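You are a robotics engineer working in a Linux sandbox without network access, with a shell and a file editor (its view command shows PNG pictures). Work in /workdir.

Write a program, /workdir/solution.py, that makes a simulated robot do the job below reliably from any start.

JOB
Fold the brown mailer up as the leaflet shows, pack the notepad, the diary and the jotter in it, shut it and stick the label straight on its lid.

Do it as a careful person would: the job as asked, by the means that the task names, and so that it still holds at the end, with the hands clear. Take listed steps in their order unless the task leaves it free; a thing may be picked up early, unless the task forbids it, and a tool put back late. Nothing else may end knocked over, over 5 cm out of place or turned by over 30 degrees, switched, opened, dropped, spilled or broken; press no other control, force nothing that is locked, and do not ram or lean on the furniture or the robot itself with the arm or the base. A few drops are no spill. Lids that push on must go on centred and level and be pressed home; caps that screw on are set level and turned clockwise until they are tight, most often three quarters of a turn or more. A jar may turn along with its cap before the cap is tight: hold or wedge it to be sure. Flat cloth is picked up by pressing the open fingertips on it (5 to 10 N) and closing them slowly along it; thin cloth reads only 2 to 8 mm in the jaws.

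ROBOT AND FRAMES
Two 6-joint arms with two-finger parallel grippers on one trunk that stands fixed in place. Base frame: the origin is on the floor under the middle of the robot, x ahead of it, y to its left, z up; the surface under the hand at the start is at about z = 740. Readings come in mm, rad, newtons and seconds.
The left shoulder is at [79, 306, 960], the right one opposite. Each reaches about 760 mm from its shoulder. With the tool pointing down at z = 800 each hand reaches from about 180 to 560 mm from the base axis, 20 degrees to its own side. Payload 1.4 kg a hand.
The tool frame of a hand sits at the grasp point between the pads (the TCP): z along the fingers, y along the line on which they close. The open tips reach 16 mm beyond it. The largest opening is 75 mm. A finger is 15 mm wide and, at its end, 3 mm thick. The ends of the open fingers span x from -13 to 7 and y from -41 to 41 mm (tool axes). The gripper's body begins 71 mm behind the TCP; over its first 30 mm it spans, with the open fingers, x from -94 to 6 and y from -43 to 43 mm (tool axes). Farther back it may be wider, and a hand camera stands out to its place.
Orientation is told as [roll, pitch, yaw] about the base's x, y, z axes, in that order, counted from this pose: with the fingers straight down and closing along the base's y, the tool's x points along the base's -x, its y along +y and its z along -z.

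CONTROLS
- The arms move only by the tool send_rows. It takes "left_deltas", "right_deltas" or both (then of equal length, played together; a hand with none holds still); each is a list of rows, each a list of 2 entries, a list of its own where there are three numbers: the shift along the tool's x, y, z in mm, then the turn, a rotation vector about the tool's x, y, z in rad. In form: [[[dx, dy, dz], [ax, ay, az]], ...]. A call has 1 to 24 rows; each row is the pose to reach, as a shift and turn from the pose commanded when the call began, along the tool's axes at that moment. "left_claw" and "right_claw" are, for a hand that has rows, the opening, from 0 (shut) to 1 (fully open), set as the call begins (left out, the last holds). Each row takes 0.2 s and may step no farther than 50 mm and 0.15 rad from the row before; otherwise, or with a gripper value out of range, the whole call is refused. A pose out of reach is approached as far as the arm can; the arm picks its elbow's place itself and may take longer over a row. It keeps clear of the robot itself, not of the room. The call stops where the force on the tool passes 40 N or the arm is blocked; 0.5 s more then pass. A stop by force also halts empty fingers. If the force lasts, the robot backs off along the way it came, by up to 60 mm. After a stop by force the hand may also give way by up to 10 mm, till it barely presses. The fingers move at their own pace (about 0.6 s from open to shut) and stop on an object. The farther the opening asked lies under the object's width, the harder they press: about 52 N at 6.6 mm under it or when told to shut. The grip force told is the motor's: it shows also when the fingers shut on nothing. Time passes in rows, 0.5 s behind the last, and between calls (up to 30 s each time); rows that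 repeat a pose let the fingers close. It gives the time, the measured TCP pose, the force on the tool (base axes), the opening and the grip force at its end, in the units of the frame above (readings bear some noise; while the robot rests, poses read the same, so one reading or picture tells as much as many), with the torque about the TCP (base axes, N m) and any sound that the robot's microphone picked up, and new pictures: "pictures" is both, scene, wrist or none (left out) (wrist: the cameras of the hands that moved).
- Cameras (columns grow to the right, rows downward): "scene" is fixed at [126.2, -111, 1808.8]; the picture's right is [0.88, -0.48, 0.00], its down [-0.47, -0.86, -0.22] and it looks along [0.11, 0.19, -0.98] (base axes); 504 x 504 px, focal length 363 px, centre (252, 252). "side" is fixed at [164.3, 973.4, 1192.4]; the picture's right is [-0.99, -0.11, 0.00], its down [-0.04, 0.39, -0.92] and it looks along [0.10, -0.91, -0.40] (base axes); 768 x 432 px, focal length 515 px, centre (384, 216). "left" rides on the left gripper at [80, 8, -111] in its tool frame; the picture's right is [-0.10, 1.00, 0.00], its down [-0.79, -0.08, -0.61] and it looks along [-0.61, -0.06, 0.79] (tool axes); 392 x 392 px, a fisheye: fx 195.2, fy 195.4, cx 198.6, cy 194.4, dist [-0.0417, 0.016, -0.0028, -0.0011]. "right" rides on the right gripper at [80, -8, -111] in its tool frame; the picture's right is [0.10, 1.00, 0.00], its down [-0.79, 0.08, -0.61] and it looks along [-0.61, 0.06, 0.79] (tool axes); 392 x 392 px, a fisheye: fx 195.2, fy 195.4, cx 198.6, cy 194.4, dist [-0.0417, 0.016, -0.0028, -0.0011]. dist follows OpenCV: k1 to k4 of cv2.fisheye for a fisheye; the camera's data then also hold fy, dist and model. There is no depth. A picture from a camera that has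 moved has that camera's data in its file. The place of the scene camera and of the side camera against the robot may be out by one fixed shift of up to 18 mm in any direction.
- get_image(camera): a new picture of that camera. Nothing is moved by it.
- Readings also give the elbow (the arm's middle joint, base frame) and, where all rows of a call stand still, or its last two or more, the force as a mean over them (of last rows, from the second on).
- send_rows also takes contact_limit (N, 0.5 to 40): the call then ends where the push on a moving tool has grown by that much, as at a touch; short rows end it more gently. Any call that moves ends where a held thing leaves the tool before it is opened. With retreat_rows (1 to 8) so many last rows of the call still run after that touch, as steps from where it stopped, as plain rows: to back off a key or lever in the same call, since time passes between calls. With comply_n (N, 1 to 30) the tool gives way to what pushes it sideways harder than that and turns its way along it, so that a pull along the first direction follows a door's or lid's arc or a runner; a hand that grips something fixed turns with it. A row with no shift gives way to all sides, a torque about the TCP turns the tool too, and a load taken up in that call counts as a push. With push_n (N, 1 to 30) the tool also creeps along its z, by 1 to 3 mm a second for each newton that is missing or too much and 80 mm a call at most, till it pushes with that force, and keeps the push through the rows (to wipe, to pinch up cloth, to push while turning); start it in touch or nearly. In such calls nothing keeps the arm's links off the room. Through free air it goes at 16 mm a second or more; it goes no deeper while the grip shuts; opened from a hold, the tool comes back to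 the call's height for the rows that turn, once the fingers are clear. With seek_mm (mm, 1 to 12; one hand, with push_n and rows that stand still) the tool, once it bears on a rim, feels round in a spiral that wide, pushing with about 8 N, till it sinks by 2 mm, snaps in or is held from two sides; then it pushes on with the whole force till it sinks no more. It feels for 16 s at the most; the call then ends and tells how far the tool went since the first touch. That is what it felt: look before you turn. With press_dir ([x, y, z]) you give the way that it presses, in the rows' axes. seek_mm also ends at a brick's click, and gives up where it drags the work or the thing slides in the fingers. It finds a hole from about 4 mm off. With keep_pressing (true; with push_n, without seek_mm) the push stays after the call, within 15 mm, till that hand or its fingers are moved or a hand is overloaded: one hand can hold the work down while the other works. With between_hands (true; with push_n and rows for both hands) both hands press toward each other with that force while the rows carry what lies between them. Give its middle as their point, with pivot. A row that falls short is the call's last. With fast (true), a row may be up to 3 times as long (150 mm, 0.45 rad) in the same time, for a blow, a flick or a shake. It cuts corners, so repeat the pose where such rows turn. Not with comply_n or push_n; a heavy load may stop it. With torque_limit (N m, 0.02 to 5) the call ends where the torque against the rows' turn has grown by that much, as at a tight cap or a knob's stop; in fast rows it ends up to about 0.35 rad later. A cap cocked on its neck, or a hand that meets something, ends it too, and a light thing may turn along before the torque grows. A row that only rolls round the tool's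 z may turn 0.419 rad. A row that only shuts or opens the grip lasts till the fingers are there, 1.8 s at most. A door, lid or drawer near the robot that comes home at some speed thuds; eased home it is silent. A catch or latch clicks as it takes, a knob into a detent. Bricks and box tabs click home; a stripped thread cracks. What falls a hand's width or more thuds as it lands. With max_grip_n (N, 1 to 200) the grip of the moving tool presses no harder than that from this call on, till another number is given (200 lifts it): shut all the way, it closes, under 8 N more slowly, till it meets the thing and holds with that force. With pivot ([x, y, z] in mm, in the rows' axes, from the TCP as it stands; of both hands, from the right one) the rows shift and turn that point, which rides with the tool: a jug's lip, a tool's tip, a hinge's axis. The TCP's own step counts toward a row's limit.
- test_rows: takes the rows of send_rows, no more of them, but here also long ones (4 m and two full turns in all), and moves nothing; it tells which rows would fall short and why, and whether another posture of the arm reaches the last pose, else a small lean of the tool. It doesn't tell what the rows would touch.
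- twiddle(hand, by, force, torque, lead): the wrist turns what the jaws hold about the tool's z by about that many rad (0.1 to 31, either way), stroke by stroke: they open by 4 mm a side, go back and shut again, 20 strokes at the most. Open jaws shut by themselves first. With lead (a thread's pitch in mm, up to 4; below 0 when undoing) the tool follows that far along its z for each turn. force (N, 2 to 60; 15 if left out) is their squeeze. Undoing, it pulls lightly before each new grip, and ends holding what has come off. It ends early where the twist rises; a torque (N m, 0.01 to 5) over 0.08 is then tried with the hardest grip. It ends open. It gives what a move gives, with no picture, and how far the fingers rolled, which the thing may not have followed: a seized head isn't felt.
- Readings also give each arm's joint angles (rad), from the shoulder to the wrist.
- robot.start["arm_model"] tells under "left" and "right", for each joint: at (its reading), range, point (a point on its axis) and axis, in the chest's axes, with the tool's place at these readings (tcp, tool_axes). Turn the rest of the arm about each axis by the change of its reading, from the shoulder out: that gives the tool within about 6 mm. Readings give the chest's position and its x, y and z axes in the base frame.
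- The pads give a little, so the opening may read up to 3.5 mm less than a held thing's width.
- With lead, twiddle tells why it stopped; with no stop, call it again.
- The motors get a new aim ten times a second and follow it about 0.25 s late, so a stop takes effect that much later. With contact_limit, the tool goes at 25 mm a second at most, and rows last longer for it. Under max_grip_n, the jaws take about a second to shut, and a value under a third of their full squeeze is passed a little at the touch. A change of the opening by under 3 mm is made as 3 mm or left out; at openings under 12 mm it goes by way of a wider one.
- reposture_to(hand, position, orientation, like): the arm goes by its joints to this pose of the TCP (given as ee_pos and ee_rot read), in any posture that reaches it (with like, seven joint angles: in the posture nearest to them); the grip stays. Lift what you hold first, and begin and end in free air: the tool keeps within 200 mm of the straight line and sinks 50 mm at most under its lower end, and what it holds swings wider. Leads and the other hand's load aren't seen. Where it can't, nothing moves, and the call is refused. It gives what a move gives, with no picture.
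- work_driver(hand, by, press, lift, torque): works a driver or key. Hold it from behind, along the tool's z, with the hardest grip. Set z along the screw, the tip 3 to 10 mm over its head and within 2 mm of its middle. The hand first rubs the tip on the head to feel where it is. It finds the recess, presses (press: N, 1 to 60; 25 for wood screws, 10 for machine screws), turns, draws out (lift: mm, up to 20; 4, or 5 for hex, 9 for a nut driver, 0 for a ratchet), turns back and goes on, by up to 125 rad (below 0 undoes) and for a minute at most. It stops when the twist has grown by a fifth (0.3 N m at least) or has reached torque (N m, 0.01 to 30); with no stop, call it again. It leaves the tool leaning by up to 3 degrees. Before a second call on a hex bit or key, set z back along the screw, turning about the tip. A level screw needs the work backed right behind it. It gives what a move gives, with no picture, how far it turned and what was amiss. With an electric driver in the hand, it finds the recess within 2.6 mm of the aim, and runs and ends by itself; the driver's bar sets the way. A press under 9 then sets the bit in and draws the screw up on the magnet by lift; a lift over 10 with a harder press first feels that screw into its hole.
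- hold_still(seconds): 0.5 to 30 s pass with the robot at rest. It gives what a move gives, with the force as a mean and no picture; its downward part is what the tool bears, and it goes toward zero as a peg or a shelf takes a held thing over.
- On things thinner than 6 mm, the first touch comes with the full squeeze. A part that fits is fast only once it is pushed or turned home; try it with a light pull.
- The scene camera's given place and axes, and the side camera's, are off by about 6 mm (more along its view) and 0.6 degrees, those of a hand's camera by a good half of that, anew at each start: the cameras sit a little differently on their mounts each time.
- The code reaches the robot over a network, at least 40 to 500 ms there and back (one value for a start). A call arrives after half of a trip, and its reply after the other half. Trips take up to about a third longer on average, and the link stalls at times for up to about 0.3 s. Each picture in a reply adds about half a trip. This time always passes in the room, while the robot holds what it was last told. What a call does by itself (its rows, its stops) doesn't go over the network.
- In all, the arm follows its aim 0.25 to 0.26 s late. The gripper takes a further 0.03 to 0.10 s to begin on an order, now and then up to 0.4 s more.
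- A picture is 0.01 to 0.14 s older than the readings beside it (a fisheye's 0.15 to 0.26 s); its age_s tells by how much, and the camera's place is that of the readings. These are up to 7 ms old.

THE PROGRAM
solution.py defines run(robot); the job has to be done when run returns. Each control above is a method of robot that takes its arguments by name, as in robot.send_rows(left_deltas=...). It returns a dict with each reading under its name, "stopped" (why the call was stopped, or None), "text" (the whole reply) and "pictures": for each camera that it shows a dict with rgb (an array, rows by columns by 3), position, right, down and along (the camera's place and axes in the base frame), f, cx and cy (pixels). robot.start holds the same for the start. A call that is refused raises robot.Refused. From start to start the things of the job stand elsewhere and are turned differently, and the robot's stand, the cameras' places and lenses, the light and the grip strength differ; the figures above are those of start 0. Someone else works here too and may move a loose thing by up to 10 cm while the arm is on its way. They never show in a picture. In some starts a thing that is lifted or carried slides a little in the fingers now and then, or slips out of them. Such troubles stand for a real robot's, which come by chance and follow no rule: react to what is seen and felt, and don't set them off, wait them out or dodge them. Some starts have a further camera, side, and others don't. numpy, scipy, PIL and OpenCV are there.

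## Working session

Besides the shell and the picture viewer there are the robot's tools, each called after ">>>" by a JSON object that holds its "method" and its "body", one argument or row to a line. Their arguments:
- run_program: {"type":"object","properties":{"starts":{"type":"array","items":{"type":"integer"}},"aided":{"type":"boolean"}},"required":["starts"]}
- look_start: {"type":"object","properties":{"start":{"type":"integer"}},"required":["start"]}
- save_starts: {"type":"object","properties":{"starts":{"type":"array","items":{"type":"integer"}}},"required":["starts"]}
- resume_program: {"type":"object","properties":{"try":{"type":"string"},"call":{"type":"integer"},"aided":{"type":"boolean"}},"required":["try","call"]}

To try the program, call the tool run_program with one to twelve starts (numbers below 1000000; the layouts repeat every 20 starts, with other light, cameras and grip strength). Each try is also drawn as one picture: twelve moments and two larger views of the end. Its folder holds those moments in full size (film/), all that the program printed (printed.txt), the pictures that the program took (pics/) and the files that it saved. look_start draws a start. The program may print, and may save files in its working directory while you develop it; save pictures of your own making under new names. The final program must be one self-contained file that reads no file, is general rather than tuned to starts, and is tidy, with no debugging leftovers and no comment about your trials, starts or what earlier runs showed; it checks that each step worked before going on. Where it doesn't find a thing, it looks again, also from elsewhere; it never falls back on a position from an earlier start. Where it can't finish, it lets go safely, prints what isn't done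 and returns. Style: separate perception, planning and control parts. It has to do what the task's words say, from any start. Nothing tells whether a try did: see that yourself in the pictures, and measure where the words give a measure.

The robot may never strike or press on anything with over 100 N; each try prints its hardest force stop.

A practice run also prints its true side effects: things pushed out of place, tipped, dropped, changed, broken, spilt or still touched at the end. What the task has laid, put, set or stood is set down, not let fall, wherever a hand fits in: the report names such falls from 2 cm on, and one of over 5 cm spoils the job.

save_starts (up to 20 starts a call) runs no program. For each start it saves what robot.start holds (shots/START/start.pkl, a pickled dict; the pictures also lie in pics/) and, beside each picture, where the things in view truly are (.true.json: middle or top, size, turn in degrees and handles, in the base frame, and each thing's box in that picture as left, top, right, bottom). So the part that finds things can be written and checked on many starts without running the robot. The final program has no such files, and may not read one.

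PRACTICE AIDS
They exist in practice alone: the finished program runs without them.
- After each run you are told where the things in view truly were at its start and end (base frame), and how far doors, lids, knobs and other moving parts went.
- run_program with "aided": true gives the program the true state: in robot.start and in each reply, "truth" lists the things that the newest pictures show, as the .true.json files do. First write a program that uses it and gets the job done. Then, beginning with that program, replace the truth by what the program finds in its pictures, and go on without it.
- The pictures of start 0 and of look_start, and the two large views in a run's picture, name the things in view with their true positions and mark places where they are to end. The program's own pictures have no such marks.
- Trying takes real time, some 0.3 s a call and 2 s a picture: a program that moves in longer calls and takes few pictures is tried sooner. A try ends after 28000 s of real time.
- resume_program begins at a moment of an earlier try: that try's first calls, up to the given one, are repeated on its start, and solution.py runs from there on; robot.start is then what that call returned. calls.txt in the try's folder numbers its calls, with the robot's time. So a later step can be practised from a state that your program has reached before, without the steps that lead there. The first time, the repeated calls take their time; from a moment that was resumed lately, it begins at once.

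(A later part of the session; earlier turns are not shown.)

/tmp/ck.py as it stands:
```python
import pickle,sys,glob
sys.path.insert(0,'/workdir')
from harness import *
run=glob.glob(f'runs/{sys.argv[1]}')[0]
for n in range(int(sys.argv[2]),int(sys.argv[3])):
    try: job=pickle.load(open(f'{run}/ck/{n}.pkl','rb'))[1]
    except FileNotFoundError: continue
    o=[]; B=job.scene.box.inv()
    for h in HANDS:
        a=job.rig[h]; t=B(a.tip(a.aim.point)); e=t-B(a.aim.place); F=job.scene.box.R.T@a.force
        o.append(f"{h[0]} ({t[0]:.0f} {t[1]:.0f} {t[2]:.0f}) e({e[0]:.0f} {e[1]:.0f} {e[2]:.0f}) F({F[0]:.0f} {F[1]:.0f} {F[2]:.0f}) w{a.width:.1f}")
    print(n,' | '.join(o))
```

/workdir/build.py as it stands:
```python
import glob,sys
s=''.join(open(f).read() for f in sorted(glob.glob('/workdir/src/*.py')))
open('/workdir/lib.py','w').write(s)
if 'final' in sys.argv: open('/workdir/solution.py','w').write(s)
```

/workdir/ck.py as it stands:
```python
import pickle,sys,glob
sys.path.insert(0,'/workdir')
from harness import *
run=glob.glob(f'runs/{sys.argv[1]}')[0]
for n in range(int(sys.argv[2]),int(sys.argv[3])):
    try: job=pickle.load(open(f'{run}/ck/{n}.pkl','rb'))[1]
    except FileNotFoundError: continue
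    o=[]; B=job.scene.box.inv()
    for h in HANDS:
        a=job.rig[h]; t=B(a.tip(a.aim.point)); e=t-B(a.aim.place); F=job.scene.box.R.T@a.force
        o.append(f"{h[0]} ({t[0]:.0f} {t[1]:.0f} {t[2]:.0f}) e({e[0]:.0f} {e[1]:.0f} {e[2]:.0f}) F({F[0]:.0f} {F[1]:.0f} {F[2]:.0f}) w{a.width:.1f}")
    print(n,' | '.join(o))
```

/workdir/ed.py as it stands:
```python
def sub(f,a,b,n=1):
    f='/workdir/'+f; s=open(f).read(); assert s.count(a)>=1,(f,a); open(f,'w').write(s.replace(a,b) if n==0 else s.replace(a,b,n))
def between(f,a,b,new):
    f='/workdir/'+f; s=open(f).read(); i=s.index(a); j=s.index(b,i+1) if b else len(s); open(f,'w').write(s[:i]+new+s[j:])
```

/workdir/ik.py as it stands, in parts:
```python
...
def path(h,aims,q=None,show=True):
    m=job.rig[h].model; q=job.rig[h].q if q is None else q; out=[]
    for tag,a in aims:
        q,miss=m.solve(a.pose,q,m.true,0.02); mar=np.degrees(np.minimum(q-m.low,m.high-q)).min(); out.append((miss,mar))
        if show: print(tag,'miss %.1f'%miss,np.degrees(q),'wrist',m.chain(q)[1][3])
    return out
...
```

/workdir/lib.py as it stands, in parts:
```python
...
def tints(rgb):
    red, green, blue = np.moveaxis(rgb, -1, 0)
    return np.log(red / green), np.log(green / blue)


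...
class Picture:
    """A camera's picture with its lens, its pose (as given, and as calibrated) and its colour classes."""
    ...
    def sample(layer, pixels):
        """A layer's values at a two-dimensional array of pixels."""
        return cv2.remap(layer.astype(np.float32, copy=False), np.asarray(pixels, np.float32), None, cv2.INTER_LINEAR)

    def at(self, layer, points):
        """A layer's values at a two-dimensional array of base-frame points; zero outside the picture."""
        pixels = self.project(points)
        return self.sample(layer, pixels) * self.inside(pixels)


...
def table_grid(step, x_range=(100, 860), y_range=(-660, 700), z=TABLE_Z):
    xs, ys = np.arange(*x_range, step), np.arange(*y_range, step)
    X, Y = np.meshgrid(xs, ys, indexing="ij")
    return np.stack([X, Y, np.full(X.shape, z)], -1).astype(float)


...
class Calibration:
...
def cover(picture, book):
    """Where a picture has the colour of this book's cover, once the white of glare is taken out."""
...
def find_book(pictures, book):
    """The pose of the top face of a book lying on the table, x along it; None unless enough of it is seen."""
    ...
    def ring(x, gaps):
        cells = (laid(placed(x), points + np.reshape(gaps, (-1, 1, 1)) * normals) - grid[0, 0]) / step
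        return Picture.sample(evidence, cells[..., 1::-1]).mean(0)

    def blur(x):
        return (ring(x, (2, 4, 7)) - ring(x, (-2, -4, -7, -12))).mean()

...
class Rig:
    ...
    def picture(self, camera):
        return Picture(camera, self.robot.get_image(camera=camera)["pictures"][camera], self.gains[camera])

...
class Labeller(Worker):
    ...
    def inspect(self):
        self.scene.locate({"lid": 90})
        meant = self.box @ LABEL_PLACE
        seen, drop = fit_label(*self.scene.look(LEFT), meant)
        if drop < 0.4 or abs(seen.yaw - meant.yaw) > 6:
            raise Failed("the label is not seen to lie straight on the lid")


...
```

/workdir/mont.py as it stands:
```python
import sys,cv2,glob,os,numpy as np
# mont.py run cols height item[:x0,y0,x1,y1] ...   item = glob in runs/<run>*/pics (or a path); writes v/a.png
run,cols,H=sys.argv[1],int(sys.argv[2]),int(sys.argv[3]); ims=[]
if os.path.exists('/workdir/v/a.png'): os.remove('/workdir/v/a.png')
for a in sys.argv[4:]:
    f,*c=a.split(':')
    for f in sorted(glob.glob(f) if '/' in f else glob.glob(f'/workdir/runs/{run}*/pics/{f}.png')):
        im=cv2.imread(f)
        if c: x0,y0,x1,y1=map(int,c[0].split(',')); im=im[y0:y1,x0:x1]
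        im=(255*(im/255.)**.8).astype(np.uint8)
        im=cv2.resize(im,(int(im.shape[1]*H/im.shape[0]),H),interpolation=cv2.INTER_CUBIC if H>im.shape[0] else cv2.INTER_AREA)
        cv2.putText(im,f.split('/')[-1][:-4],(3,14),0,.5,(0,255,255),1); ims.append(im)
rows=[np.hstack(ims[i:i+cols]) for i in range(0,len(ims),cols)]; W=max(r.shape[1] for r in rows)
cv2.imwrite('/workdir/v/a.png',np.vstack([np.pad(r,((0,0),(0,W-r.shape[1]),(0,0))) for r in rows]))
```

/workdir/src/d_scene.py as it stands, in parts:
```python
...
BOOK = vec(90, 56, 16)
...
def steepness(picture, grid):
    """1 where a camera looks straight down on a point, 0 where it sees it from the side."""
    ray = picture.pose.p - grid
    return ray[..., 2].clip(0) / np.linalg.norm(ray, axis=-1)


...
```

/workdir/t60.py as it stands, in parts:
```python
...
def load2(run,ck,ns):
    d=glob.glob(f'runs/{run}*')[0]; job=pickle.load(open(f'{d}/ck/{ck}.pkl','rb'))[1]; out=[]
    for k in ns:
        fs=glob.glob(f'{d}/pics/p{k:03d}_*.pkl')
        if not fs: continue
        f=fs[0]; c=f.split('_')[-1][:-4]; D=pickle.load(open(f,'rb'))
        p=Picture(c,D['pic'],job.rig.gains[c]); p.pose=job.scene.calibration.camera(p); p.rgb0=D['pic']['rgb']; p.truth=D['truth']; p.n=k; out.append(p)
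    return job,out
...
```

```bash
cd /workdir && sed -n '/^def cover/,/^def find_label/p' src/d_scene.py; ls runs/148_start68/pics | grep png | head -32 | tr '\n' ' '; cat t61.py
```

```text
def cover(picture, book):
    """Where a picture has the colour of this book's cover, once the white of glare is taken out."""
    white = picture.smooth.min(2, keepdims=True)
    usual = np.median(white[picture.table]) if picture.table.any() else 255.0
    warm, yellow = tints(picture.smooth - (white - 1.2 * usual).clip(0))
    return (picture.light > 20) & {"notepad": (warm < -0.25) & (yellow < -0.22) & (warm + 2 * yellow < -1.0),
                                   "diary": (warm > 0.1) & (yellow < -0.25),
                                   "jotter": (warm < -0.25) & (yellow > np.interp(picture.light, (120, 170), (0.3, 0.16)))}[book]


def find_book(pictures, book):
    """The pose of the top face of a book lying on the table, x along it; None unless enough of it is seen."""
    step, lettering, fringe, votes = 2.0, np.ones((9, 9), np.uint8), np.ones((3, 3), np.uint8), []
    grid = table_grid(step, (120, 780), (-250, 720), TABLE_Z + BOOK[2])
    for p in pictures:
        own = cv2.morphologyEx(cover(p, book).astype(np.uint8), cv2.MORPH_OPEN, fringe) > 0
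        clear = [p.at((p.table | p.card) & ~own, grid - (0, 0, depth)) for depth in (0, BOOK[2] - 3)]
        clear = np.maximum(*(cv2.morphologyEx(layer, cv2.MORPH_OPEN, lettering) for layer in clear))
        weight = steepness(p, grid) ** 6 * np.interp(p.at(p.light, grid), (140, 190), (1, 0.15))
        votes.append((p.at(own, grid) - 2 * clear).clip(-1, 1) * weight)
    evidence = sum(votes) / (sum(map(np.abs, votes)) + 0.03)
    points, normals = outline_samples(rectangle(BOOK), step)

    def placed(x):
        return Pose((x[0], x[1], grid[0, 0, 2]), rz(x[2]))

    def ring(x, gaps):
        cells = (laid(placed(x), points + np.reshape(gaps, (-1, 1, 1)) * normals) - grid[0, 0]) / step
        return Picture.sample(evidence, cells[..., 1::-1]).mean(0)

    def blur(x):
        return (ring(x, (2, 4, 7)) - ring(x, (-2, -4, -7, -12))).mean()

    def fitted(seed):
        shifts = range(-24, 25, 8)
        x = min((vec(seed[0] + a, seed[1] + b, yaw) for a in shifts for b in shifts for yaw in range(0, 180, 15)), key=blur)
        return minimize(blur, x, method="Nelder-Mead", options={"initial_simplex": x + 4 * np.eye(4, 3), "xatol": 0.1}).x

    def plausible(x):
        sides = np.array([[ring(x, (5, 9))[normals[:, axis] * sign > 0.9].mean() for sign in (1, -1)] for axis in (0, 1)])
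        return sides.min(1).max() < -0.4 and sides.max() < 0.2 and ring(x, (-5, -12, -20)).mean() > 0.35

    share, fits = cv2.blur(evidence.clip(0), (25, 25)), []
    while len(fits) < 3 and share.max() > 0.25:
        seed = grid[np.unravel_index(share.argmax(), share.shape)]
        share[np.linalg.norm(grid - seed, axis=-1) < 80] = 0
        fits.append(fitted(seed))
    return next((placed(x) for x in sorted(fits, key=blur) if plausible(x)), None)


def steepness(picture, grid):
    """1 where a camera looks straight down on a point, 0 where it sees it from the side."""
    ray = picture.pose.p - grid
    return ray[..., 2].clip(0) / np.linalg.norm(ray, axis=-1)


def paleness(picture):
    """From -1 for black to 1 for white paper, and 0 for coloured things."""
    usual = np.median(picture.light[picture.table]) if picture.table.any() else 100.0
    grey = np.hypot(picture.warm, picture.yellow) < np.where(picture.light > usual, 0.17, 0.45)
    return np.clip((picture.light / usual - 1.1) * 2.2, -1, 1) * (grey & ~picture.table)


def find_label(pictures):
000_left.png 000_right.png 000_scene.png 000_side.png 002_scene.png 003_left.png 004_right.png 006_left.png 007_right.png 010_left.png 011_right.png 013_left.png 014_right.png 017_left.png 018_right.png 020_left.png 021_right.png 024_left.png 025_right.png 028_left.png 029_right.png 031_left.png 032_right.png 036_scene.png 037_left.png 038_right.png 040_scene.png 041_left.png 042_right.png 045_scene.png 046_left.png 047_right.png import pickle,glob,cv2,numpy as np,sys,os,re
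from harness import *
from multiprocessing import Pool
def sets(d):
    ck=f'{d}/ck_1.pkl' if os.path.exists(f'{d}/ck_1.pkl') else f'{d}/ck/45.pkl'
    try: job=pickle.load(open(ck,'rb'))[1]
    except Exception: return
    groups=[]; last=-9
    for f in sorted(glob.glob(f'{d}/pics/p*.pkl')):
        n=int(re.search(r'/p(\d+)',f)[1]); c=f.split('_')[-1][:-4]; D=pickle.load(open(f,'rb')); w=D['where']
        kind='survey' if 'survey' in w and 5<n<=37 else 'sight' if ('look_at' in w or w[:1]==['fetch']) and 'stick' not in w else None
        if not kind or (kind=='survey' and n in(31,32,33) and 'calibrate' in w) or c=='side': continue
        p=Picture(c,D['pic'],job.rig.gains[c]); p.pose=job.scene.calibration.camera(p); p.truth=D['truth'] or []; p.n=n
        if not groups or groups[-1][0]!=kind or (kind=='sight' and n!=last+1): groups.append((kind,[]))
        groups[-1][1].append(p); last=n
    return job,groups
def one(d):
    r=sets(d); out=[]
    if not r: return out
    job,groups=r; known={}
    for kind,P in groups:
        for p in P: known.update({t['name']:t for t in p.truth})
        for b in BOOKS:
            t=known.get(b)
            if not t: continue
            c=job.offset(t['centre']); f=lib.find_book(P,b)
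            near=kind=='survey' or np.linalg.norm((P[0].pose((0,0,0))-c)[:2])<190
            if c[2]>750: continue
            e=None if f is None else (np.linalg.norm((f.p-c)[:2]),abs(wrap(f.yaw-t['yaw']-job.offset.yaw,180)))
            out.append((d[5:],P[0].n,kind,len(P),b,near,e))
    return out
if __name__=='__main__':
    D=sorted(sum([glob.glob(f'runs/{r}_*') for r in sys.argv[1:]],[]))
    with Pool(2) as p: R=sum(p.map(one,D),[])
    for near in (True,False):
        S=[r for r in R if r[5]==near]; E=np.array([r[6] for r in S if r[6]])
        print('near' if near else 'far',len(S),'missed',sum(r[6] is None for r in S),'err pct',np.percentile(E,[50,90,99],axis=0).round(1).tolist(),'bad',int(((E[:,0]>10)|(E[:,1]>8)).sum()))
    print('MISSED',[r[:5] for r in R if r[5] and r[6] is None][:14])
    print('BAD',[(*r[:2],r[4],r[5],np.round(r[6]).tolist()) for r in R if r[6] and (r[6][0]>10 or r[6][1]>8)][:14])
```

```bash
cd /workdir && python3 mont.py 148_start68 3 400 p036_scene p037_left p041_left p046_left p050_left p024_left; python3 ck.py 148_start77 244 312 | awk 'NR<26 || NR%4==0'
```

```text
244 l (56 78 101) e(-10 5 -8) F(4 2 19) w2.2 | r (-3 -232 93) e(-1 0 -2) F(2 2 1) w0.0
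245 l (55 78 101) e(-10 5 -8) F(4 1 20) w2.2 | r (-13 -218 61) e(-1 0 -3) F(2 -1 1) w0.0
246 l (54 77 102) e(-11 4 -8) F(3 3 19) w2.2 | r (-12 -151 88) e(0 6 5) F(6 0 -2) w0.0
247 l (54 77 102) e(-11 4 -8) F(5 4 18) w2.2 | r (-12 -106 95) e(-0 7 6) F(2 -1 2) w59.9
248 l (55 78 101) e(-11 5 -8) F(4 2 19) w2.2 | r (-15 -86 17) e(-7 -10 -8) F(0 1 4) w60.1
249 l (55 78 101) e(-10 5 -8) F(4 1 19) w2.2 | r (-14 -108 20) e(-6 -3 -2) F(-0 1 4) w8.5
250 l (55 78 101) e(-10 5 -8) F(4 0 18) w2.2 | r (-21 -110 14) e(-7 -2 -6) F(2 3 19) w8.5
251 l (55 78 101) e(-10 5 -8) F(3 1 20) w2.2 | r (-19 -109 14) e(-6 -2 -5) F(0 2 19) w8.8
252 l (55 78 101) e(-10 5 -8) F(3 1 20) w2.2 | r (-19 -109 13) e(-5 -1 -6) F(1 0 18) w9.2
253 l (55 78 101) e(-10 5 -8) F(4 1 19) w2.2 | r (-19 -109 13) e(-5 -1 -6) F(1 1 17) w9.0
254 l (55 78 101) e(-11 5 -8) F(3 1 19) w2.2 | r (-21 -109 2) e(-8 -2 -18) F(2 2 11) w9.4
255 l (55 78 101) e(-11 5 -8) F(4 -1 20) w2.2 | r (-19 -109 4) e(-6 -2 -16) F(-0 0 1) w9.2
256 l (55 78 101) e(-11 5 -8) F(3 1 18) w2.2 | r (-18 -108 7) e(-4 -0 -13) F(1 2 -6) w9.2
257 l (55 78 101) e(-11 5 -8) F(4 0 20) w2.2 | r (-10 -99 21) e(-2 4 -1) F(-3 -2 -0) w30.2
258 l (54 78 102) e(-11 5 -8) F(4 0 19) w2.2 | r (-23 -103 80) e(-1 -0 2) F(3 2 -2) w30.2
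259 l (54 78 102) e(-11 5 -8) F(3 2 20) w2.2 | r (-8 -103 77) e(-0 1 2) F(-5 -6 -1) w0.0
260 l (54 78 102) e(-11 5 -8) F(3 2 20) w2.2 | r (-8 -103 70) e(0 1 -0) F(2 2 2) w0.0
261 l (54 78 102) e(-11 5 -8) F(3 0 19) w2.2 | r (-8 -101 60) e(-0 3 2) F(-1 -2 2) w0.0
262 l (54 78 102) e(-11 5 -8) F(4 1 19) w2.2 | r (-9 -101 58) e(-1 0 -2) F(1 1 10) w0.0
263 l (54 78 102) e(-11 5 -8) F(4 -0 18) w2.2 | r (-9 -101 57) e(-1 0 -2) F(-0 -0 11) w0.0
264 l (54 78 102) e(-11 5 -8) F(5 1 19) w2.2 | r (-9 -103 56) e(1 -2 -2) F(1 1 20) w0.0
265 l (54 78 102) e(-11 5 -8) F(4 1 19) w2.2 | r (-9 -103 56) e(0 -2 -2) F(2 3 19) w0.0
266 l (54 78 102) e(-11 5 -8) F(3 2 19) w2.2 | r (-10 -105 53) e(-1 -2 -2) F(3 4 22) w0.0
267 l (54 78 102) e(-11 5 -8) F(4 -0 20) w2.2 | r (-10 -105 53) e(-1 -2 -2) F(0 2 22) w0.0
268 l (54 78 102) e(-12 5 -8) F(4 0 19) w2.2 | r (-9 -105 70) e(-0 -2 -6) F(-4 -4 -2) w0.0
271 l (55 78 102) e(-10 5 -7) F(3 1 18) w2.2 | r (-11 -126 21) e(-3 -21 -1) F(-4 -4 5) w22.5
275 l (55 78 102) e(-11 5 -8) F(2 -0 20) w2.2 | r (-8 -106 75) e(0 -2 0) F(-5 -6 -1) w0.0
279 l (54 77 102) e(-11 4 -8) F(3 -1 20) w2.2 | r (-20 -111 34) e(-10 -7 -24) F(1 1 3) w0.0
283 l (54 77 102) e(-11 4 -8) F(2 -1 19) w2.2 | r (-35 -124 -1) e(-1 -1 -3) F(2 2 21) w0.0
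287 l (54 77 102) e(-12 4 -7) F(3 0 18) w2.2 | r (-13 -107 14) e(-5 -2 -8) F(-2 -2 0) w2.0
291 l (54 77 102) e(-12 4 -7) F(3 -0 19) w2.2 | r (-10 -104 75) e(-2 -0 -0) F(-5 -6 0) w0.0
295 l (54 77 102) e(-12 4 -7) F(3 -0 19) w2.2 | r (-10 -108 38) e(-1 -4 -19) F(3 -0 4) w0.0
299 l (56 77 102) e(-9 4 -8) F(4 -1 20) w2.2 | r (-1 -130 0) e(5 -9 -17) F(4 1 17) w0.0
303 l (27 79 77) e(-39 6 -32) F(3 -1 9) w2.2 | r (-17 -108 15) e(-9 -3 -7) F(-3 -4 0) w2.2
307 l (26 80 76) e(-39 7 -33) F(2 -1 8) w2.2 | r (-34 -107 83) e(0 1 -4) F(-1 -2 -2) w27.2
311 l (20 79 75) e(-5 -1 -2) F(1 1 -0) w27.2 | r (-35 -108 164) e(-0 -0 1) F(-0 -1 -2) w27.2
```

View /workdir/v/a.png

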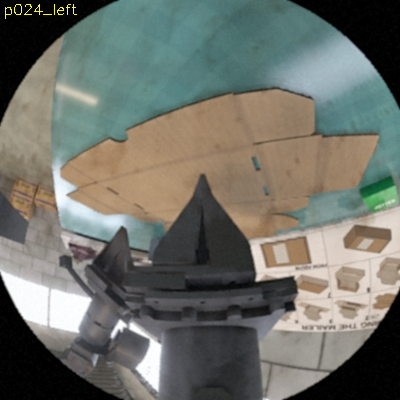

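```bash
cd /workdir && ls runs/148_start68/pics | grep '^p0[0-5].*png' | tr '\n' ' '; cat mont.py
```

```text
p002_scene.png p003_left.png p004_right.png p006_left.png p007_right.png p009_left.png p010_right.png p012_left.png p013_right.png p015_left.png p016_right.png p018_left.png p019_right.png p021_left.png p022_right.png p024_left.png p025_right.png p027_left.png p028_right.png p031_scene.png p032_left.png p033_right.png p035_scene.png p036_left.png p037_right.png p039_scene.png p040_left.png p041_right.png p043_scene.png p044_left.png p045_right.png p047_scene.png p048_left.png p049_right.png p054_scene.png p055_left.png p056_right.png p058_scene.png p059_left.png import sys,cv2,glob,os,numpy as np
# mont.py run cols height item[:x0,y0,x1,y1] ...   item = glob in runs/<run>*/pics (or a path); writes v/a.png
run,cols,H=sys.argv[1],int(sys.argv[2]),int(sys.argv[3]); ims=[]
if os.path.exists('/workdir/v/a.png'): os.remove('/workdir/v/a.png')
for a in sys.argv[4:]:
    f,*c=a.split(':')
    for f in sorted(glob.glob(f) if '/' in f else glob.glob(f'/workdir/runs/{run}*/pics/{f}.png')):
        im=cv2.imread(f)
        if c: x0,y0,x1,y1=map(int,c[0].split(',')); im=im[y0:y1,x0:x1]
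        im=(255*(im/255.)**.8).astype(np.uint8)
        im=cv2.resize(im,(int(im.shape[1]*H/im.shape[0]),H),interpolation=cv2.INTER_CUBIC if H>im.shape[0] else cv2.INTER_AREA)
        cv2.putText(im,f.split('/')[-1][:-4],(3,14),0,.5,(0,255,255),1); ims.append(im)
rows=[np.hstack(ims[i:i+cols]) for i in range(0,len(ims),cols)]; W=max(r.shape[1] for r in rows)
cv2.imwrite('/workdir/v/a.png',np.vstack([np.pad(r,((0,0),(0,W-r.shape[1]),(0,0))) for r in rows]))
```

```bash
cd /workdir && python3 mont.py 148_start68 3 400 p035_scene p036_left p040_left p044_left p048_left p018_left; cat t60.py | head -30; sed -n '/^class Picture/,/^class Shape/p' src/c_vision.py
```

```text
import pickle,glob,cv2,numpy as np,sys
from harness import *
def load2(run,ck,ns):
    d=glob.glob(f'runs/{run}*')[0]; job=pickle.load(open(f'{d}/ck/{ck}.pkl','rb'))[1]; out=[]
    for k in ns:
        fs=glob.glob(f'{d}/pics/p{k:03d}_*.pkl')
        if not fs: continue
        f=fs[0]; c=f.split('_')[-1][:-4]; D=pickle.load(open(f,'rb'))
        p=Picture(c,D['pic'],job.rig.gains[c]); p.pose=job.scene.calibration.camera(p); p.rgb0=D['pic']['rgb']; p.truth=D['truth']; p.n=k; out.append(p)
    return job,out
if __name__=='__main__':
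    job,P=load2('142_start46',45,range(1,50))
    print([(p.n,p.name) for p in P]); print(job.rig.gains)
    P=[p for p in P if p.name!='right' and p.n>34][:6]
    grid=table_grid(1,(460,630),(255,425),TABLE_Z+16); ims=[]
    for p in P:
        a=np.dstack([p.at(p.rgb0[...,c].astype(np.float32),grid) for c in (2,1,0)])
        b=255*np.dstack([p.at(m.astype(np.float32),grid) for m in (p.table,cover(p,'jotter'),p.card)])
        ims.append(np.vstack([a,b]))
        c=grid[70:100,70:100]; print(p.n,p.name,[round(float(np.median(p.at(l,c))),2) for l in (p.warm,p.yellow,p.light)],[round(float(np.median(p.at(l,grid[:20]))),2) for l in (p.warm,p.yellow,p.light)])
    cv2.imwrite('v/a.png',np.hstack(ims))
class Picture:
    """A camera's picture with its lens, its pose (as given, and as calibrated) and its colour classes."""

    def __init__(self, name, data, gains):
        self.name = name
        self.rgb = np.asarray(data["rgb"])
        axes = np.column_stack([data["right"], data["down"], data["along"]])
        self.given = self.pose = Pose(data["position"], Rotation.from_matrix(axes).as_matrix())
        self.focal = vec(data["f"], data.get("fy", data["f"]))
        self.centre = vec(data["cx"], data["cy"]) - 0.5
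        self.dist = np.array(data["dist"], float) if data.get("model") == "fisheye" else None
        self.smooth = (cv2.GaussianBlur(self.rgb.astype(np.float32), (0, 0), 0.6) + 2.0) * gains
        self.light = self.smooth.mean(2)
        self.warm, self.yellow = warm, yellow = tints(self.smooth)
        teal = warm < np.interp(self.light, (50, 100), (-0.17, -0.07))
        self.table = teal & (warm > -0.8) & (yellow > -0.2) & (yellow < 0.2) & (self.light > 22)
        self.card = (warm > 0.11) & (warm + yellow > 0.33) & (yellow > 0.15) & (self.light > 25)
        self.evidence = cv2.resize(self.card.astype(np.float32) - self.table, None, fx=0.5, fy=0.5,
                                   interpolation=cv2.INTER_AREA)

    def project(self, points, pose=None):
        """The pixels of base-frame points."""
        pose = pose or self.pose
        local = (np.asarray(points, float) - pose.p) @ pose.R
        if self.dist is None:
            return self.centre + self.focal * local[..., :2] / np.maximum(local[..., 2:], 1.0)
        radius = np.hypot(local[..., 0], local[..., 1]) + 1e-9
        angle = np.arctan2(radius, local[..., 2])
        return self.centre + self.focal * local[..., :2] * (self._bent(np.minimum(angle, 1.7)) / radius)[..., None]

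    def _bent(self, angle):
        k, t = self.dist, angle * angle
        return angle * (1 + t * (k[0] + t * (k[1] + t * (k[2] + t * k[3]))))

    def ground(self):
        """Where the rays of every other pixel meet the table's plane; far off for those that do not."""
        rows, columns = np.indices(self.evidence.shape)
        flat = (np.stack([columns, rows], -1) * 2 + 0.5 - self.centre) / self.focal
        radius = np.linalg.norm(flat, axis=-1, keepdims=True) + 1e-9
        angles = np.linspace(0, 1.7, 60)
        angle = np.arctan(radius) if self.dist is None else np.interp(radius, self._bent(angles), angles)
        rays = np.concatenate([flat / radius * np.sin(angle), np.cos(angle)], -1) @ self.pose.R.T
        return self.pose.p + rays * (self.pose.p[2] - TABLE_Z) / np.maximum(-rays[..., 2:], 1e-3)

    def inside(self, pixels):
        height, width = self.light.shape
        ok = ((pixels >= 2) & (pixels <= (width - 3, height - 3))).all(-1)
        if self.dist is not None:
            ok &= np.linalg.norm(pixels - self.centre, axis=-1) < 192
        return ok

    @staticmethod
    def sample(layer, pixels):
        """A layer's values at a two-dimensional array of pixels."""
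        return cv2.remap(layer.astype(np.float32, copy=False), np.asarray(pixels, np.float32), None, cv2.INTER_LINEAR)

    def at(self, layer, points):
        """A layer's values at a two-dimensional array of base-frame points; zero outside the picture."""
        pixels = self.project(points)
        return self.sample(layer, pixels) * self.inside(pixels)


class Shape:
```

View /workdir/v/a.png

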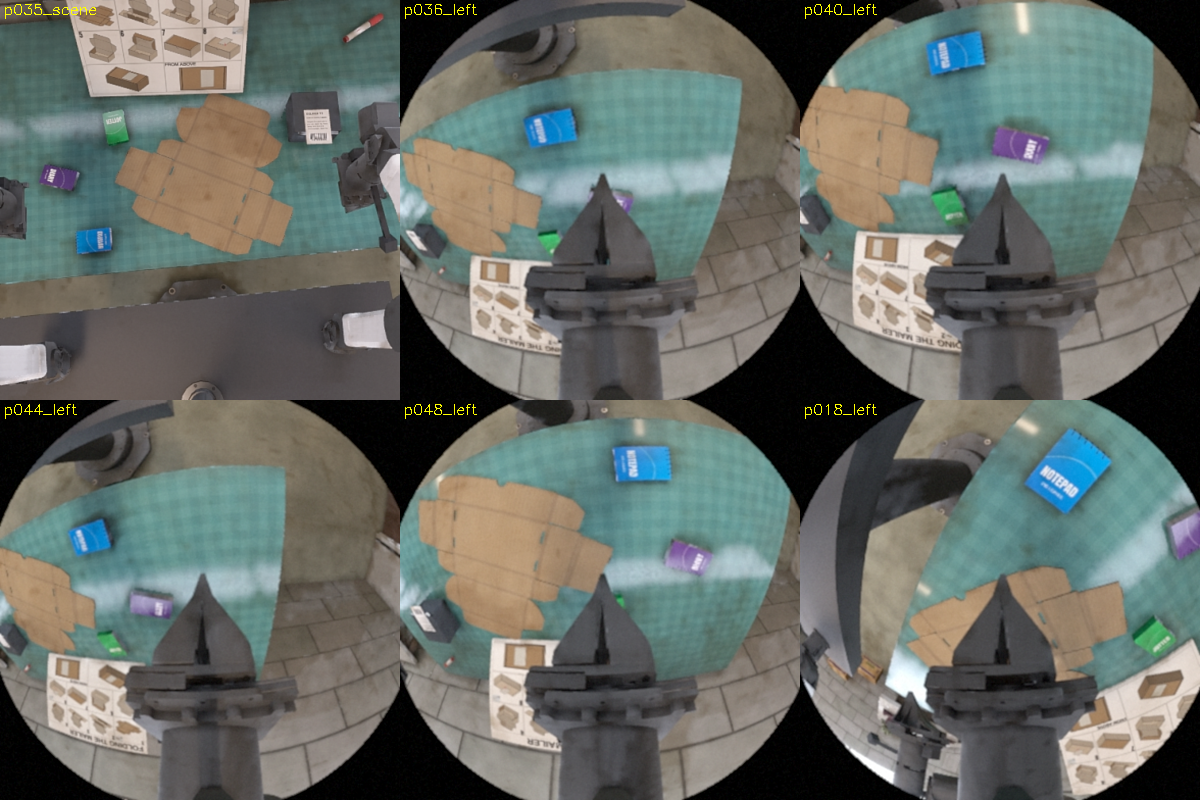

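```bash
cd /workdir && cat > t71.py <<'EOF'
from t60 import *
import inspect
src=inspect.getsource(lib.find_book).replace("    return next((placed","    for x in fits: print('  fit',x.round(),round(blur(x),2),np.array([[ring(x, (5, 9))[normals[:, axis] * sign > 0.9].mean() for sign in (1, -1)] for axis in (0, 1)]).round(2).tolist(),round(ring(x, (-5, -12, -20)).mean(),2))\n    global EV; EV=evidence,grid\n    return next((placed")
exec(src,lib.__dict__)
job,P=load2('148_start68',45,range(5,50))
P=[p for p in P if p.n not in (31,32,33)]
print(lib.find_book(P,'jotter'))
grid=table_grid(1,(540,720),(80,260),TABLE_Z+16); ims=[]
for p in [p for p in P if p.n in(35,18,40,44,12,24)]:
    a=np.dstack([p.at(p.rgb0[...,c].astype(np.float32),grid) for c in (2,1,0)])
    b=255*np.dstack([p.at(m.astype(np.float32),grid) for m in (p.table,cover(p,'jotter'),p.card)])
    ims.append(np.vstack([a,b]))
ev,g=lib.EV; e=Picture.sample(ev,((grid-g[0,0])/2)[...,1::-1]); ims.append(np.vstack([np.dstack([127+127*e]*3)]*2))
cv2.imwrite('v/a.png',np.hstack(ims))
EOF
python3 t71.py; sed -n '/def sight/,/^    def [a-r]/p' src/i_packer.py
```

```text
  fit [629. 171.   7.] -0.99 [[-0.9700000286102295, -0.9900000095367432], [-0.9800000190734863, -0.9900000095367432]] 0.12
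None
    def sight(self, book, among, pictures=None):
        """Find a book again, searching for it if need be; tells whether it lay where it was thought to be."""
        books = self.scene.books
        before = books[book]
        found = find_book(pictures, book) if pictures else None
        for point in (before.p, *((x, y, before.p[2]) for x, y in ((450, 330), (300, 330), (560, 230), (430, 480)))):
            if not found:
                pictures = self.look_at(LEFT, vec(*point))
                found = find_book(pictures, book)
        if not found:
            raise Failed(f"the {book} is not found")
        books[book] = found
        for other in among:
            if other != book and np.linalg.norm(books[other].p - found.p) < 220:
                books[other] = find_book(pictures, other) or books[other]
        return np.linalg.norm(found.p - before.p) < 12 and abs(wrap(found.yaw - before.yaw, 180)) < 10

    def make_room(self):[ WARN:0@4.343] global loadsave.cpp:1063 imwrite_ Unsupported depth image for selected encoder is fallbacked to CV_8U.
```

View /workdir/v/a.png

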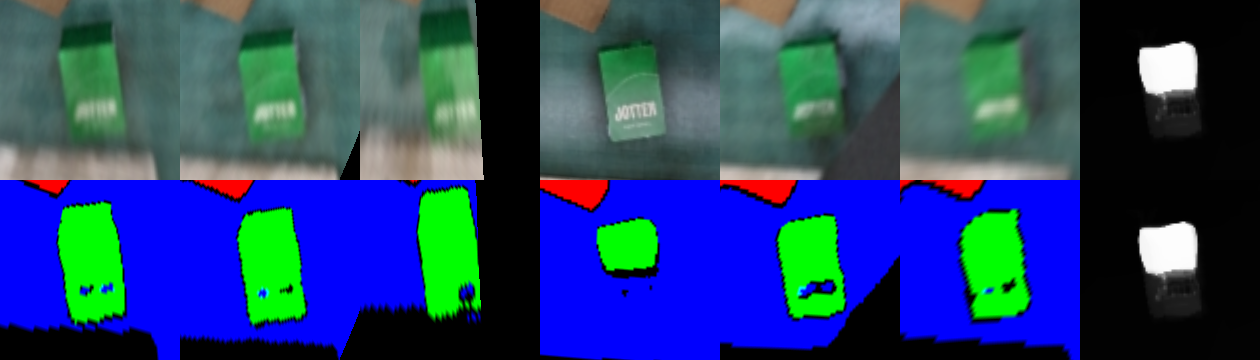

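```bash
cd /workdir && cat > t72.py <<'EOF'
from t60 import *
job,P=load2('148_start68',45,[35,40,18])
for p in P:
    print(p.n,p.name,'table median',[round(float(np.median(l[p.table])),2) for l in (p.warm,p.yellow,p.light)],'yellow pct',np.percentile(p.yellow[p.table],[5,50,90,97]).round(2))
    for nm,(x0,x1,y0,y1) in dict(near=(595,615,155,180),far=(635,650,150,190),tablefar=(635,650,90,125),tablenear=(595,615,90,125)).items():
        c=table_grid(1,(x0,x1),(y0,y1),TABLE_Z+16); print('  ',nm,[round(float(np.median(p.at(l,c))),2) for l in (p.warm,p.yellow,p.light,p.smooth.min(2))])
import glob
for d in sorted(glob.glob('runs/14[68]_*')):
    job,P=load2(d[5:],45,[35,36]); print(d[5:],[np.percentile(p.yellow[p.table],[5,50,90,97]).round(2).tolist() for p in P].__repr__().replace('0000000','')[:0],*[' '.join(f'{v:.2f}' for v in np.percentile(p.yellow[p.table],[5,50,90,97]))+' |' for p in P])
EOF
python3 t72.py
```

```text
35 scene table median [-0.41, 0.04, 80.26] yellow pct [-0.05  0.04  0.08  0.11]
   near [-1.39, 0.67, 72.68, 30.79]
   far [-0.36, 0.14, 127.0, 103.91]
   tablefar [-0.2, -0.05, 134.56, 115.4]
   tablenear [-0.42, 0.0, 91.64, 68.14]
40 left table median [-0.38, 0.06, 112.6] yellow pct [-0.03  0.06  0.09  0.12]
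   near [-1.15, 0.59, 94.23, 47.78]
   far [-0.6, 0.36, 108.39, 80.92]
   tablefar [-0.37, 0.06, 107.35, 84.8]
   tablenear [-0.41, 0.06, 107.07, 81.58]
18 left table median [-0.4, 0.04, 108.73] yellow pct [-0.03  0.04  0.09  0.12]
   near [-0.96, 0.65, 97.05, 58.04]
   far [-0.61, 0.46, 113.84, 86.06]
   tablefar [-0.31, 0.05, 106.27, 87.13]
   tablenear [-0.36, 0.04, 108.37, 85.46]
146_start42  -0.02 0.04 0.06 0.07 | -0.03 0.04 0.06 0.07 |
146_start49  -0.01 0.05 0.09 0.13 | -0.02 0.04 0.07 0.10 |
146_start51  -0.07 0.03 0.12 0.16 | -0.08 0.06 0.12 0.16 |
146_start52  -0.07 0.05 0.10 0.12 | -0.02 0.04 0.07 0.10 |
146_start53  -0.05 0.04 0.09 0.12 | -0.06 0.04 0.08 0.11 |
146_start54  -0.01 0.04 0.08 0.11 | -0.01 0.04 0.07 0.09 |
146_start55  -0.04 0.03 0.07 0.09 | -0.03 0.04 0.07 0.09 |
146_start58  -0.04 0.04 0.10 0.13 | -0.05 0.04 0.08 0.11 |
146_start60  -0.02 0.05 0.10 0.12 | -0.05 0.05 0.08 0.10 |
146_start63  -0.03 0.05 0.09 0.11 | -0.05 0.04 0.08 0.11 |
146_start66  -0.03 0.04 0.09 0.11 | -0.06 0.04 0.08 0.10 |
146_start70  -0.03 0.04 0.10 0.13 | -0.06 0.04 0.08 0.10 |
148_start61  -0.05 0.04 0.10 0.14 | -0.03 0.05 0.09 0.12 |
148_start64  -0.05 0.05 0.12 0.15 | -0.03 0.06 0.11 0.14 |
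148_start65  -0.13 0.04 0.07 0.09 | -0.15 0.04 0.08 0.09 |
148_start67  -0.06 0.03 0.09 0.11 | -0.06 0.04 0.10 0.13 |
148_start68  -0.05 0.04 0.08 0.11 | -0.04 0.05 0.08 0.11 |
148_start69  -0.03 0.03 0.07 0.10 | -0.03 0.04 0.07 0.09 |
148_start74  -0.00 0.04 0.10 0.14 | -0.00 0.04 0.08 0.11 |
148_start76  -0.03 0.04 0.10 0.13 | -0.03 0.04 0.08 0.11 |
148_start77  -0.01 0.04 0.07 0.10 | -0.01 0.04 0.07 0.09 |
148_start82  -0.04 0.04 0.09 0.11 | -0.05 0.04 0.07 0.09 |
148_start83  -0.00 0.04 0.07 0.09 | -0.00 0.04 0.07 0.10 |
148_start86  -0.09 0.04 0.10 0.14 | -0.12 0.04 0.08 0.11 |
```

```bash
cd /workdir && python3 t61.py 148 146 142 2>&1 | tail -4; cat > /tmp/e.py <<'EOF'
import sys; sys.path.insert(0,'/workdir')
from ed import *
f='src/d_scene.py'
sub(f,'''def cover(picture, book):
    """Where a picture has the colour of this book's cover, once the white of glare is taken out."""
    white = picture.smooth.min(2, keepdims=True)
    usual = np.median(white[picture.table]) if picture.table.any() else 255.0
    warm, yellow = tints(picture.smooth - (white - 1.2 * usual).clip(0))
''','''def whiteness(picture):
    """How much white each pixel has, and how much the table has where there is no glare."""
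    white = picture.smooth.min(2)
    return white, np.median(white[picture.table]) if picture.table.any() else 255.0


def cover(picture, book):
    """Where a picture has the colour of this book's cover, once the white of glare is taken out."""
    white, usual = whiteness(picture)
    warm, yellow = tints(picture.smooth - (white - 1.2 * usual).clip(0)[..., None])
''')
sub(f,'''        clear = [p.at((p.table | p.card) & ~own, grid - (0, 0, depth)) for depth in (0, BOOK[2] - 3)]
''','''        glare = np.interp(np.divide(*whiteness(p)), (1.15, 1.6), (0, 1))
        bare = (p.table & (p.yellow < 0.2 - 0.12 * glare) | p.card) & ~own
        clear = [p.at(bare, grid - (0, 0, depth)) for depth in (0, BOOK[2] - 3)]
''')
sub(f,'''        weight = steepness(p, grid) ** 6 * np.interp(p.at(p.light, grid), (140, 190), (1, 0.15))
''','''        weight = steepness(p, grid) ** 6 * p.at(np.minimum(np.interp(p.light, (140, 190), (1, 0.15)), 1 - 0.7 * glare), grid)
''')
EOF
python3 /tmp/e.py && python3 build.py && python3 t71.py 2>&1 | grep -v WARN;  python3 t61.py 148 146 142 2>&1 | tail -4
```

```text
near 673 missed 33 err pct [[2.5, 0.5], [4.2, 1.4], [7.1, 2.6]] bad 3
far 242 missed 34 err pct [[2.3, 0.7], [4.2, 1.7], [8.0, 3.6]] bad 0
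MISSED [('142_start34', 62, 'sight', 2, 'notepad'), ('142_start34', 72, 'sight', 2, 'notepad'), ('142_start34', 75, 'sight', 2, 'notepad'), ('142_start34', 86, 'sight', 2, 'notepad'), ('142_start36', 56, 'sight', 2, 'notepad'), ('142_start36', 56, 'sight', 2, 'diary'), ('142_start37', 287, 'sight', 1, 'jotter'), ('142_start41', 84, 'sight', 2, 'jotter'), ('142_start44', 71, 'sight', 2, 'notepad'), ('142_start48', 57, 'sight', 2, 'diary'), ('142_start48', 286, 'sight', 1, 'jotter'), ('146_start51', 295, 'sight', 1, 'diary'), ('146_start52', 73, 'sight', 2, 'diary'), ('146_start60', 58, 'sight', 2, 'notepad')]
BAD [('142_start46', 6, 'diary', True, [13.0, 2.0]), ('142_start46', 6, 'jotter', True, [12.0, 0.0]), ('148_start77', 57, 'notepad', np.True_, [12.0, 1.0])]
  fit [630. 171.   7.] -1.4 [[-0.9700000286102295, -0.9800000190734863], [-0.9800000190734863, -0.9800000190734863]] 0.57
<lib.Pose object at 0x7fc7ecd6ffb0>
Still running in the background as job /tmp/bash_jobs.1000/0811582ac269 (pid 20035).
```

```bash
cd /workdir && cat /tmp/bash_jobs.1000/0811582ac269/stdout | tail -20; wc -l src/*.py
```

```text
near 673 missed 33 err pct [[2.5, 0.5], [4.2, 1.4], [7.1, 2.6]] bad 3
far 242 missed 34 err pct [[2.3, 0.7], [4.2, 1.7], [8.0, 3.6]] bad 0
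MISSED [('142_start34', 62, 'sight', 2, 'notepad'), ('142_start34', 72, 'sight', 2, 'notepad'), ('142_start34', 75, 'sight', 2, 'notepad'), ('142_start34', 86, 'sight', 2, 'notepad'), ('142_start36', 56, 'sight', 2, 'notepad'), ('142_start36', 56, 'sight', 2, 'diary'), ('142_start37', 287, 'sight', 1, 'jotter'), ('142_start41', 84, 'sight', 2, 'jotter'), ('142_start44', 71, 'sight', 2, 'notepad'), ('142_start48', 57, 'sight', 2, 'diary'), ('142_start48', 286, 'sight', 1, 'jotter'), ('146_start51', 295, 'sight', 1, 'diary'), ('146_start52', 73, 'sight', 2, 'diary'), ('146_start60', 58, 'sight', 2, 'notepad')]
BAD [('142_start46', 6, 'diary', True, [13.0, 2.0]), ('142_start46', 6, 'jotter', True, [12.0, 0.0]), ('148_start77', 57, 'notepad', np.True_, [12.0, 1.0])]
  fit [630. 171.   7.] -1.4 [[-0.9700000286102295, -0.9800000190734863], [-0.9800000190734863, -0.9800000190734863]] 0.57
<lib.Pose object at 0x7fc7ecd6ffb0>
near 673 missed 29 err pct [[2.5, 0.5], [4.2, 1.4], [6.2, 2.2]] bad 3
far 242 missed 30 err pct [[2.3, 0.8], [4.4, 1.7], [8.0, 3.5]] bad 0
MISSED [('142_start34', 62, 'sight', 2, 'notepad'), ('142_start34', 72, 'sight', 2, 'notepad'), ('142_start34', 75, 'sight', 2, 'notepad'), ('142_start34', 86, 'sight', 2, 'notepad'), ('142_start36', 56, 'sight', 2, 'notepad'), ('142_start36', 56, 'sight', 2, 'diary'), ('142_start37', 287, 'sight', 1, 'jotter'), ('142_start41', 84, 'sight', 2, 'jotter'), ('142_start44', 71, 'sight', 2, 'notepad'), ('142_start47', 289, 'sight', 1, 'diary'), ('142_start48', 57, 'sight', 2, 'diary'), ('142_start48', 286, 'sight', 1, 'jotter'), ('146_start51', 295, 'sight', 1, 'diary'), ('146_start52', 73, 'sight', 2, 'diary')]
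BAD [('142_start46', 6, 'diary', True, [13.0, 2.0]), ('142_start46', 6, 'jotter', True, [12.0, 0.0]), ('148_start77', 57, 'notepad', np.True_, [12.0, 1.0])]
   193 src/a_geometry.py
   150 src/b_arm.py
   204 src/c_vision.py
   333 src/d_scene.py
   269 src/e_planning.py
   205 src/f_control.py
   270 src/g_worker.py
   439 src/h_folder.py
   132 src/i_packer.py
   121 src/j_lid.py
   132 src/k_label.py
    47 src/l_run.py
  2495 total
```

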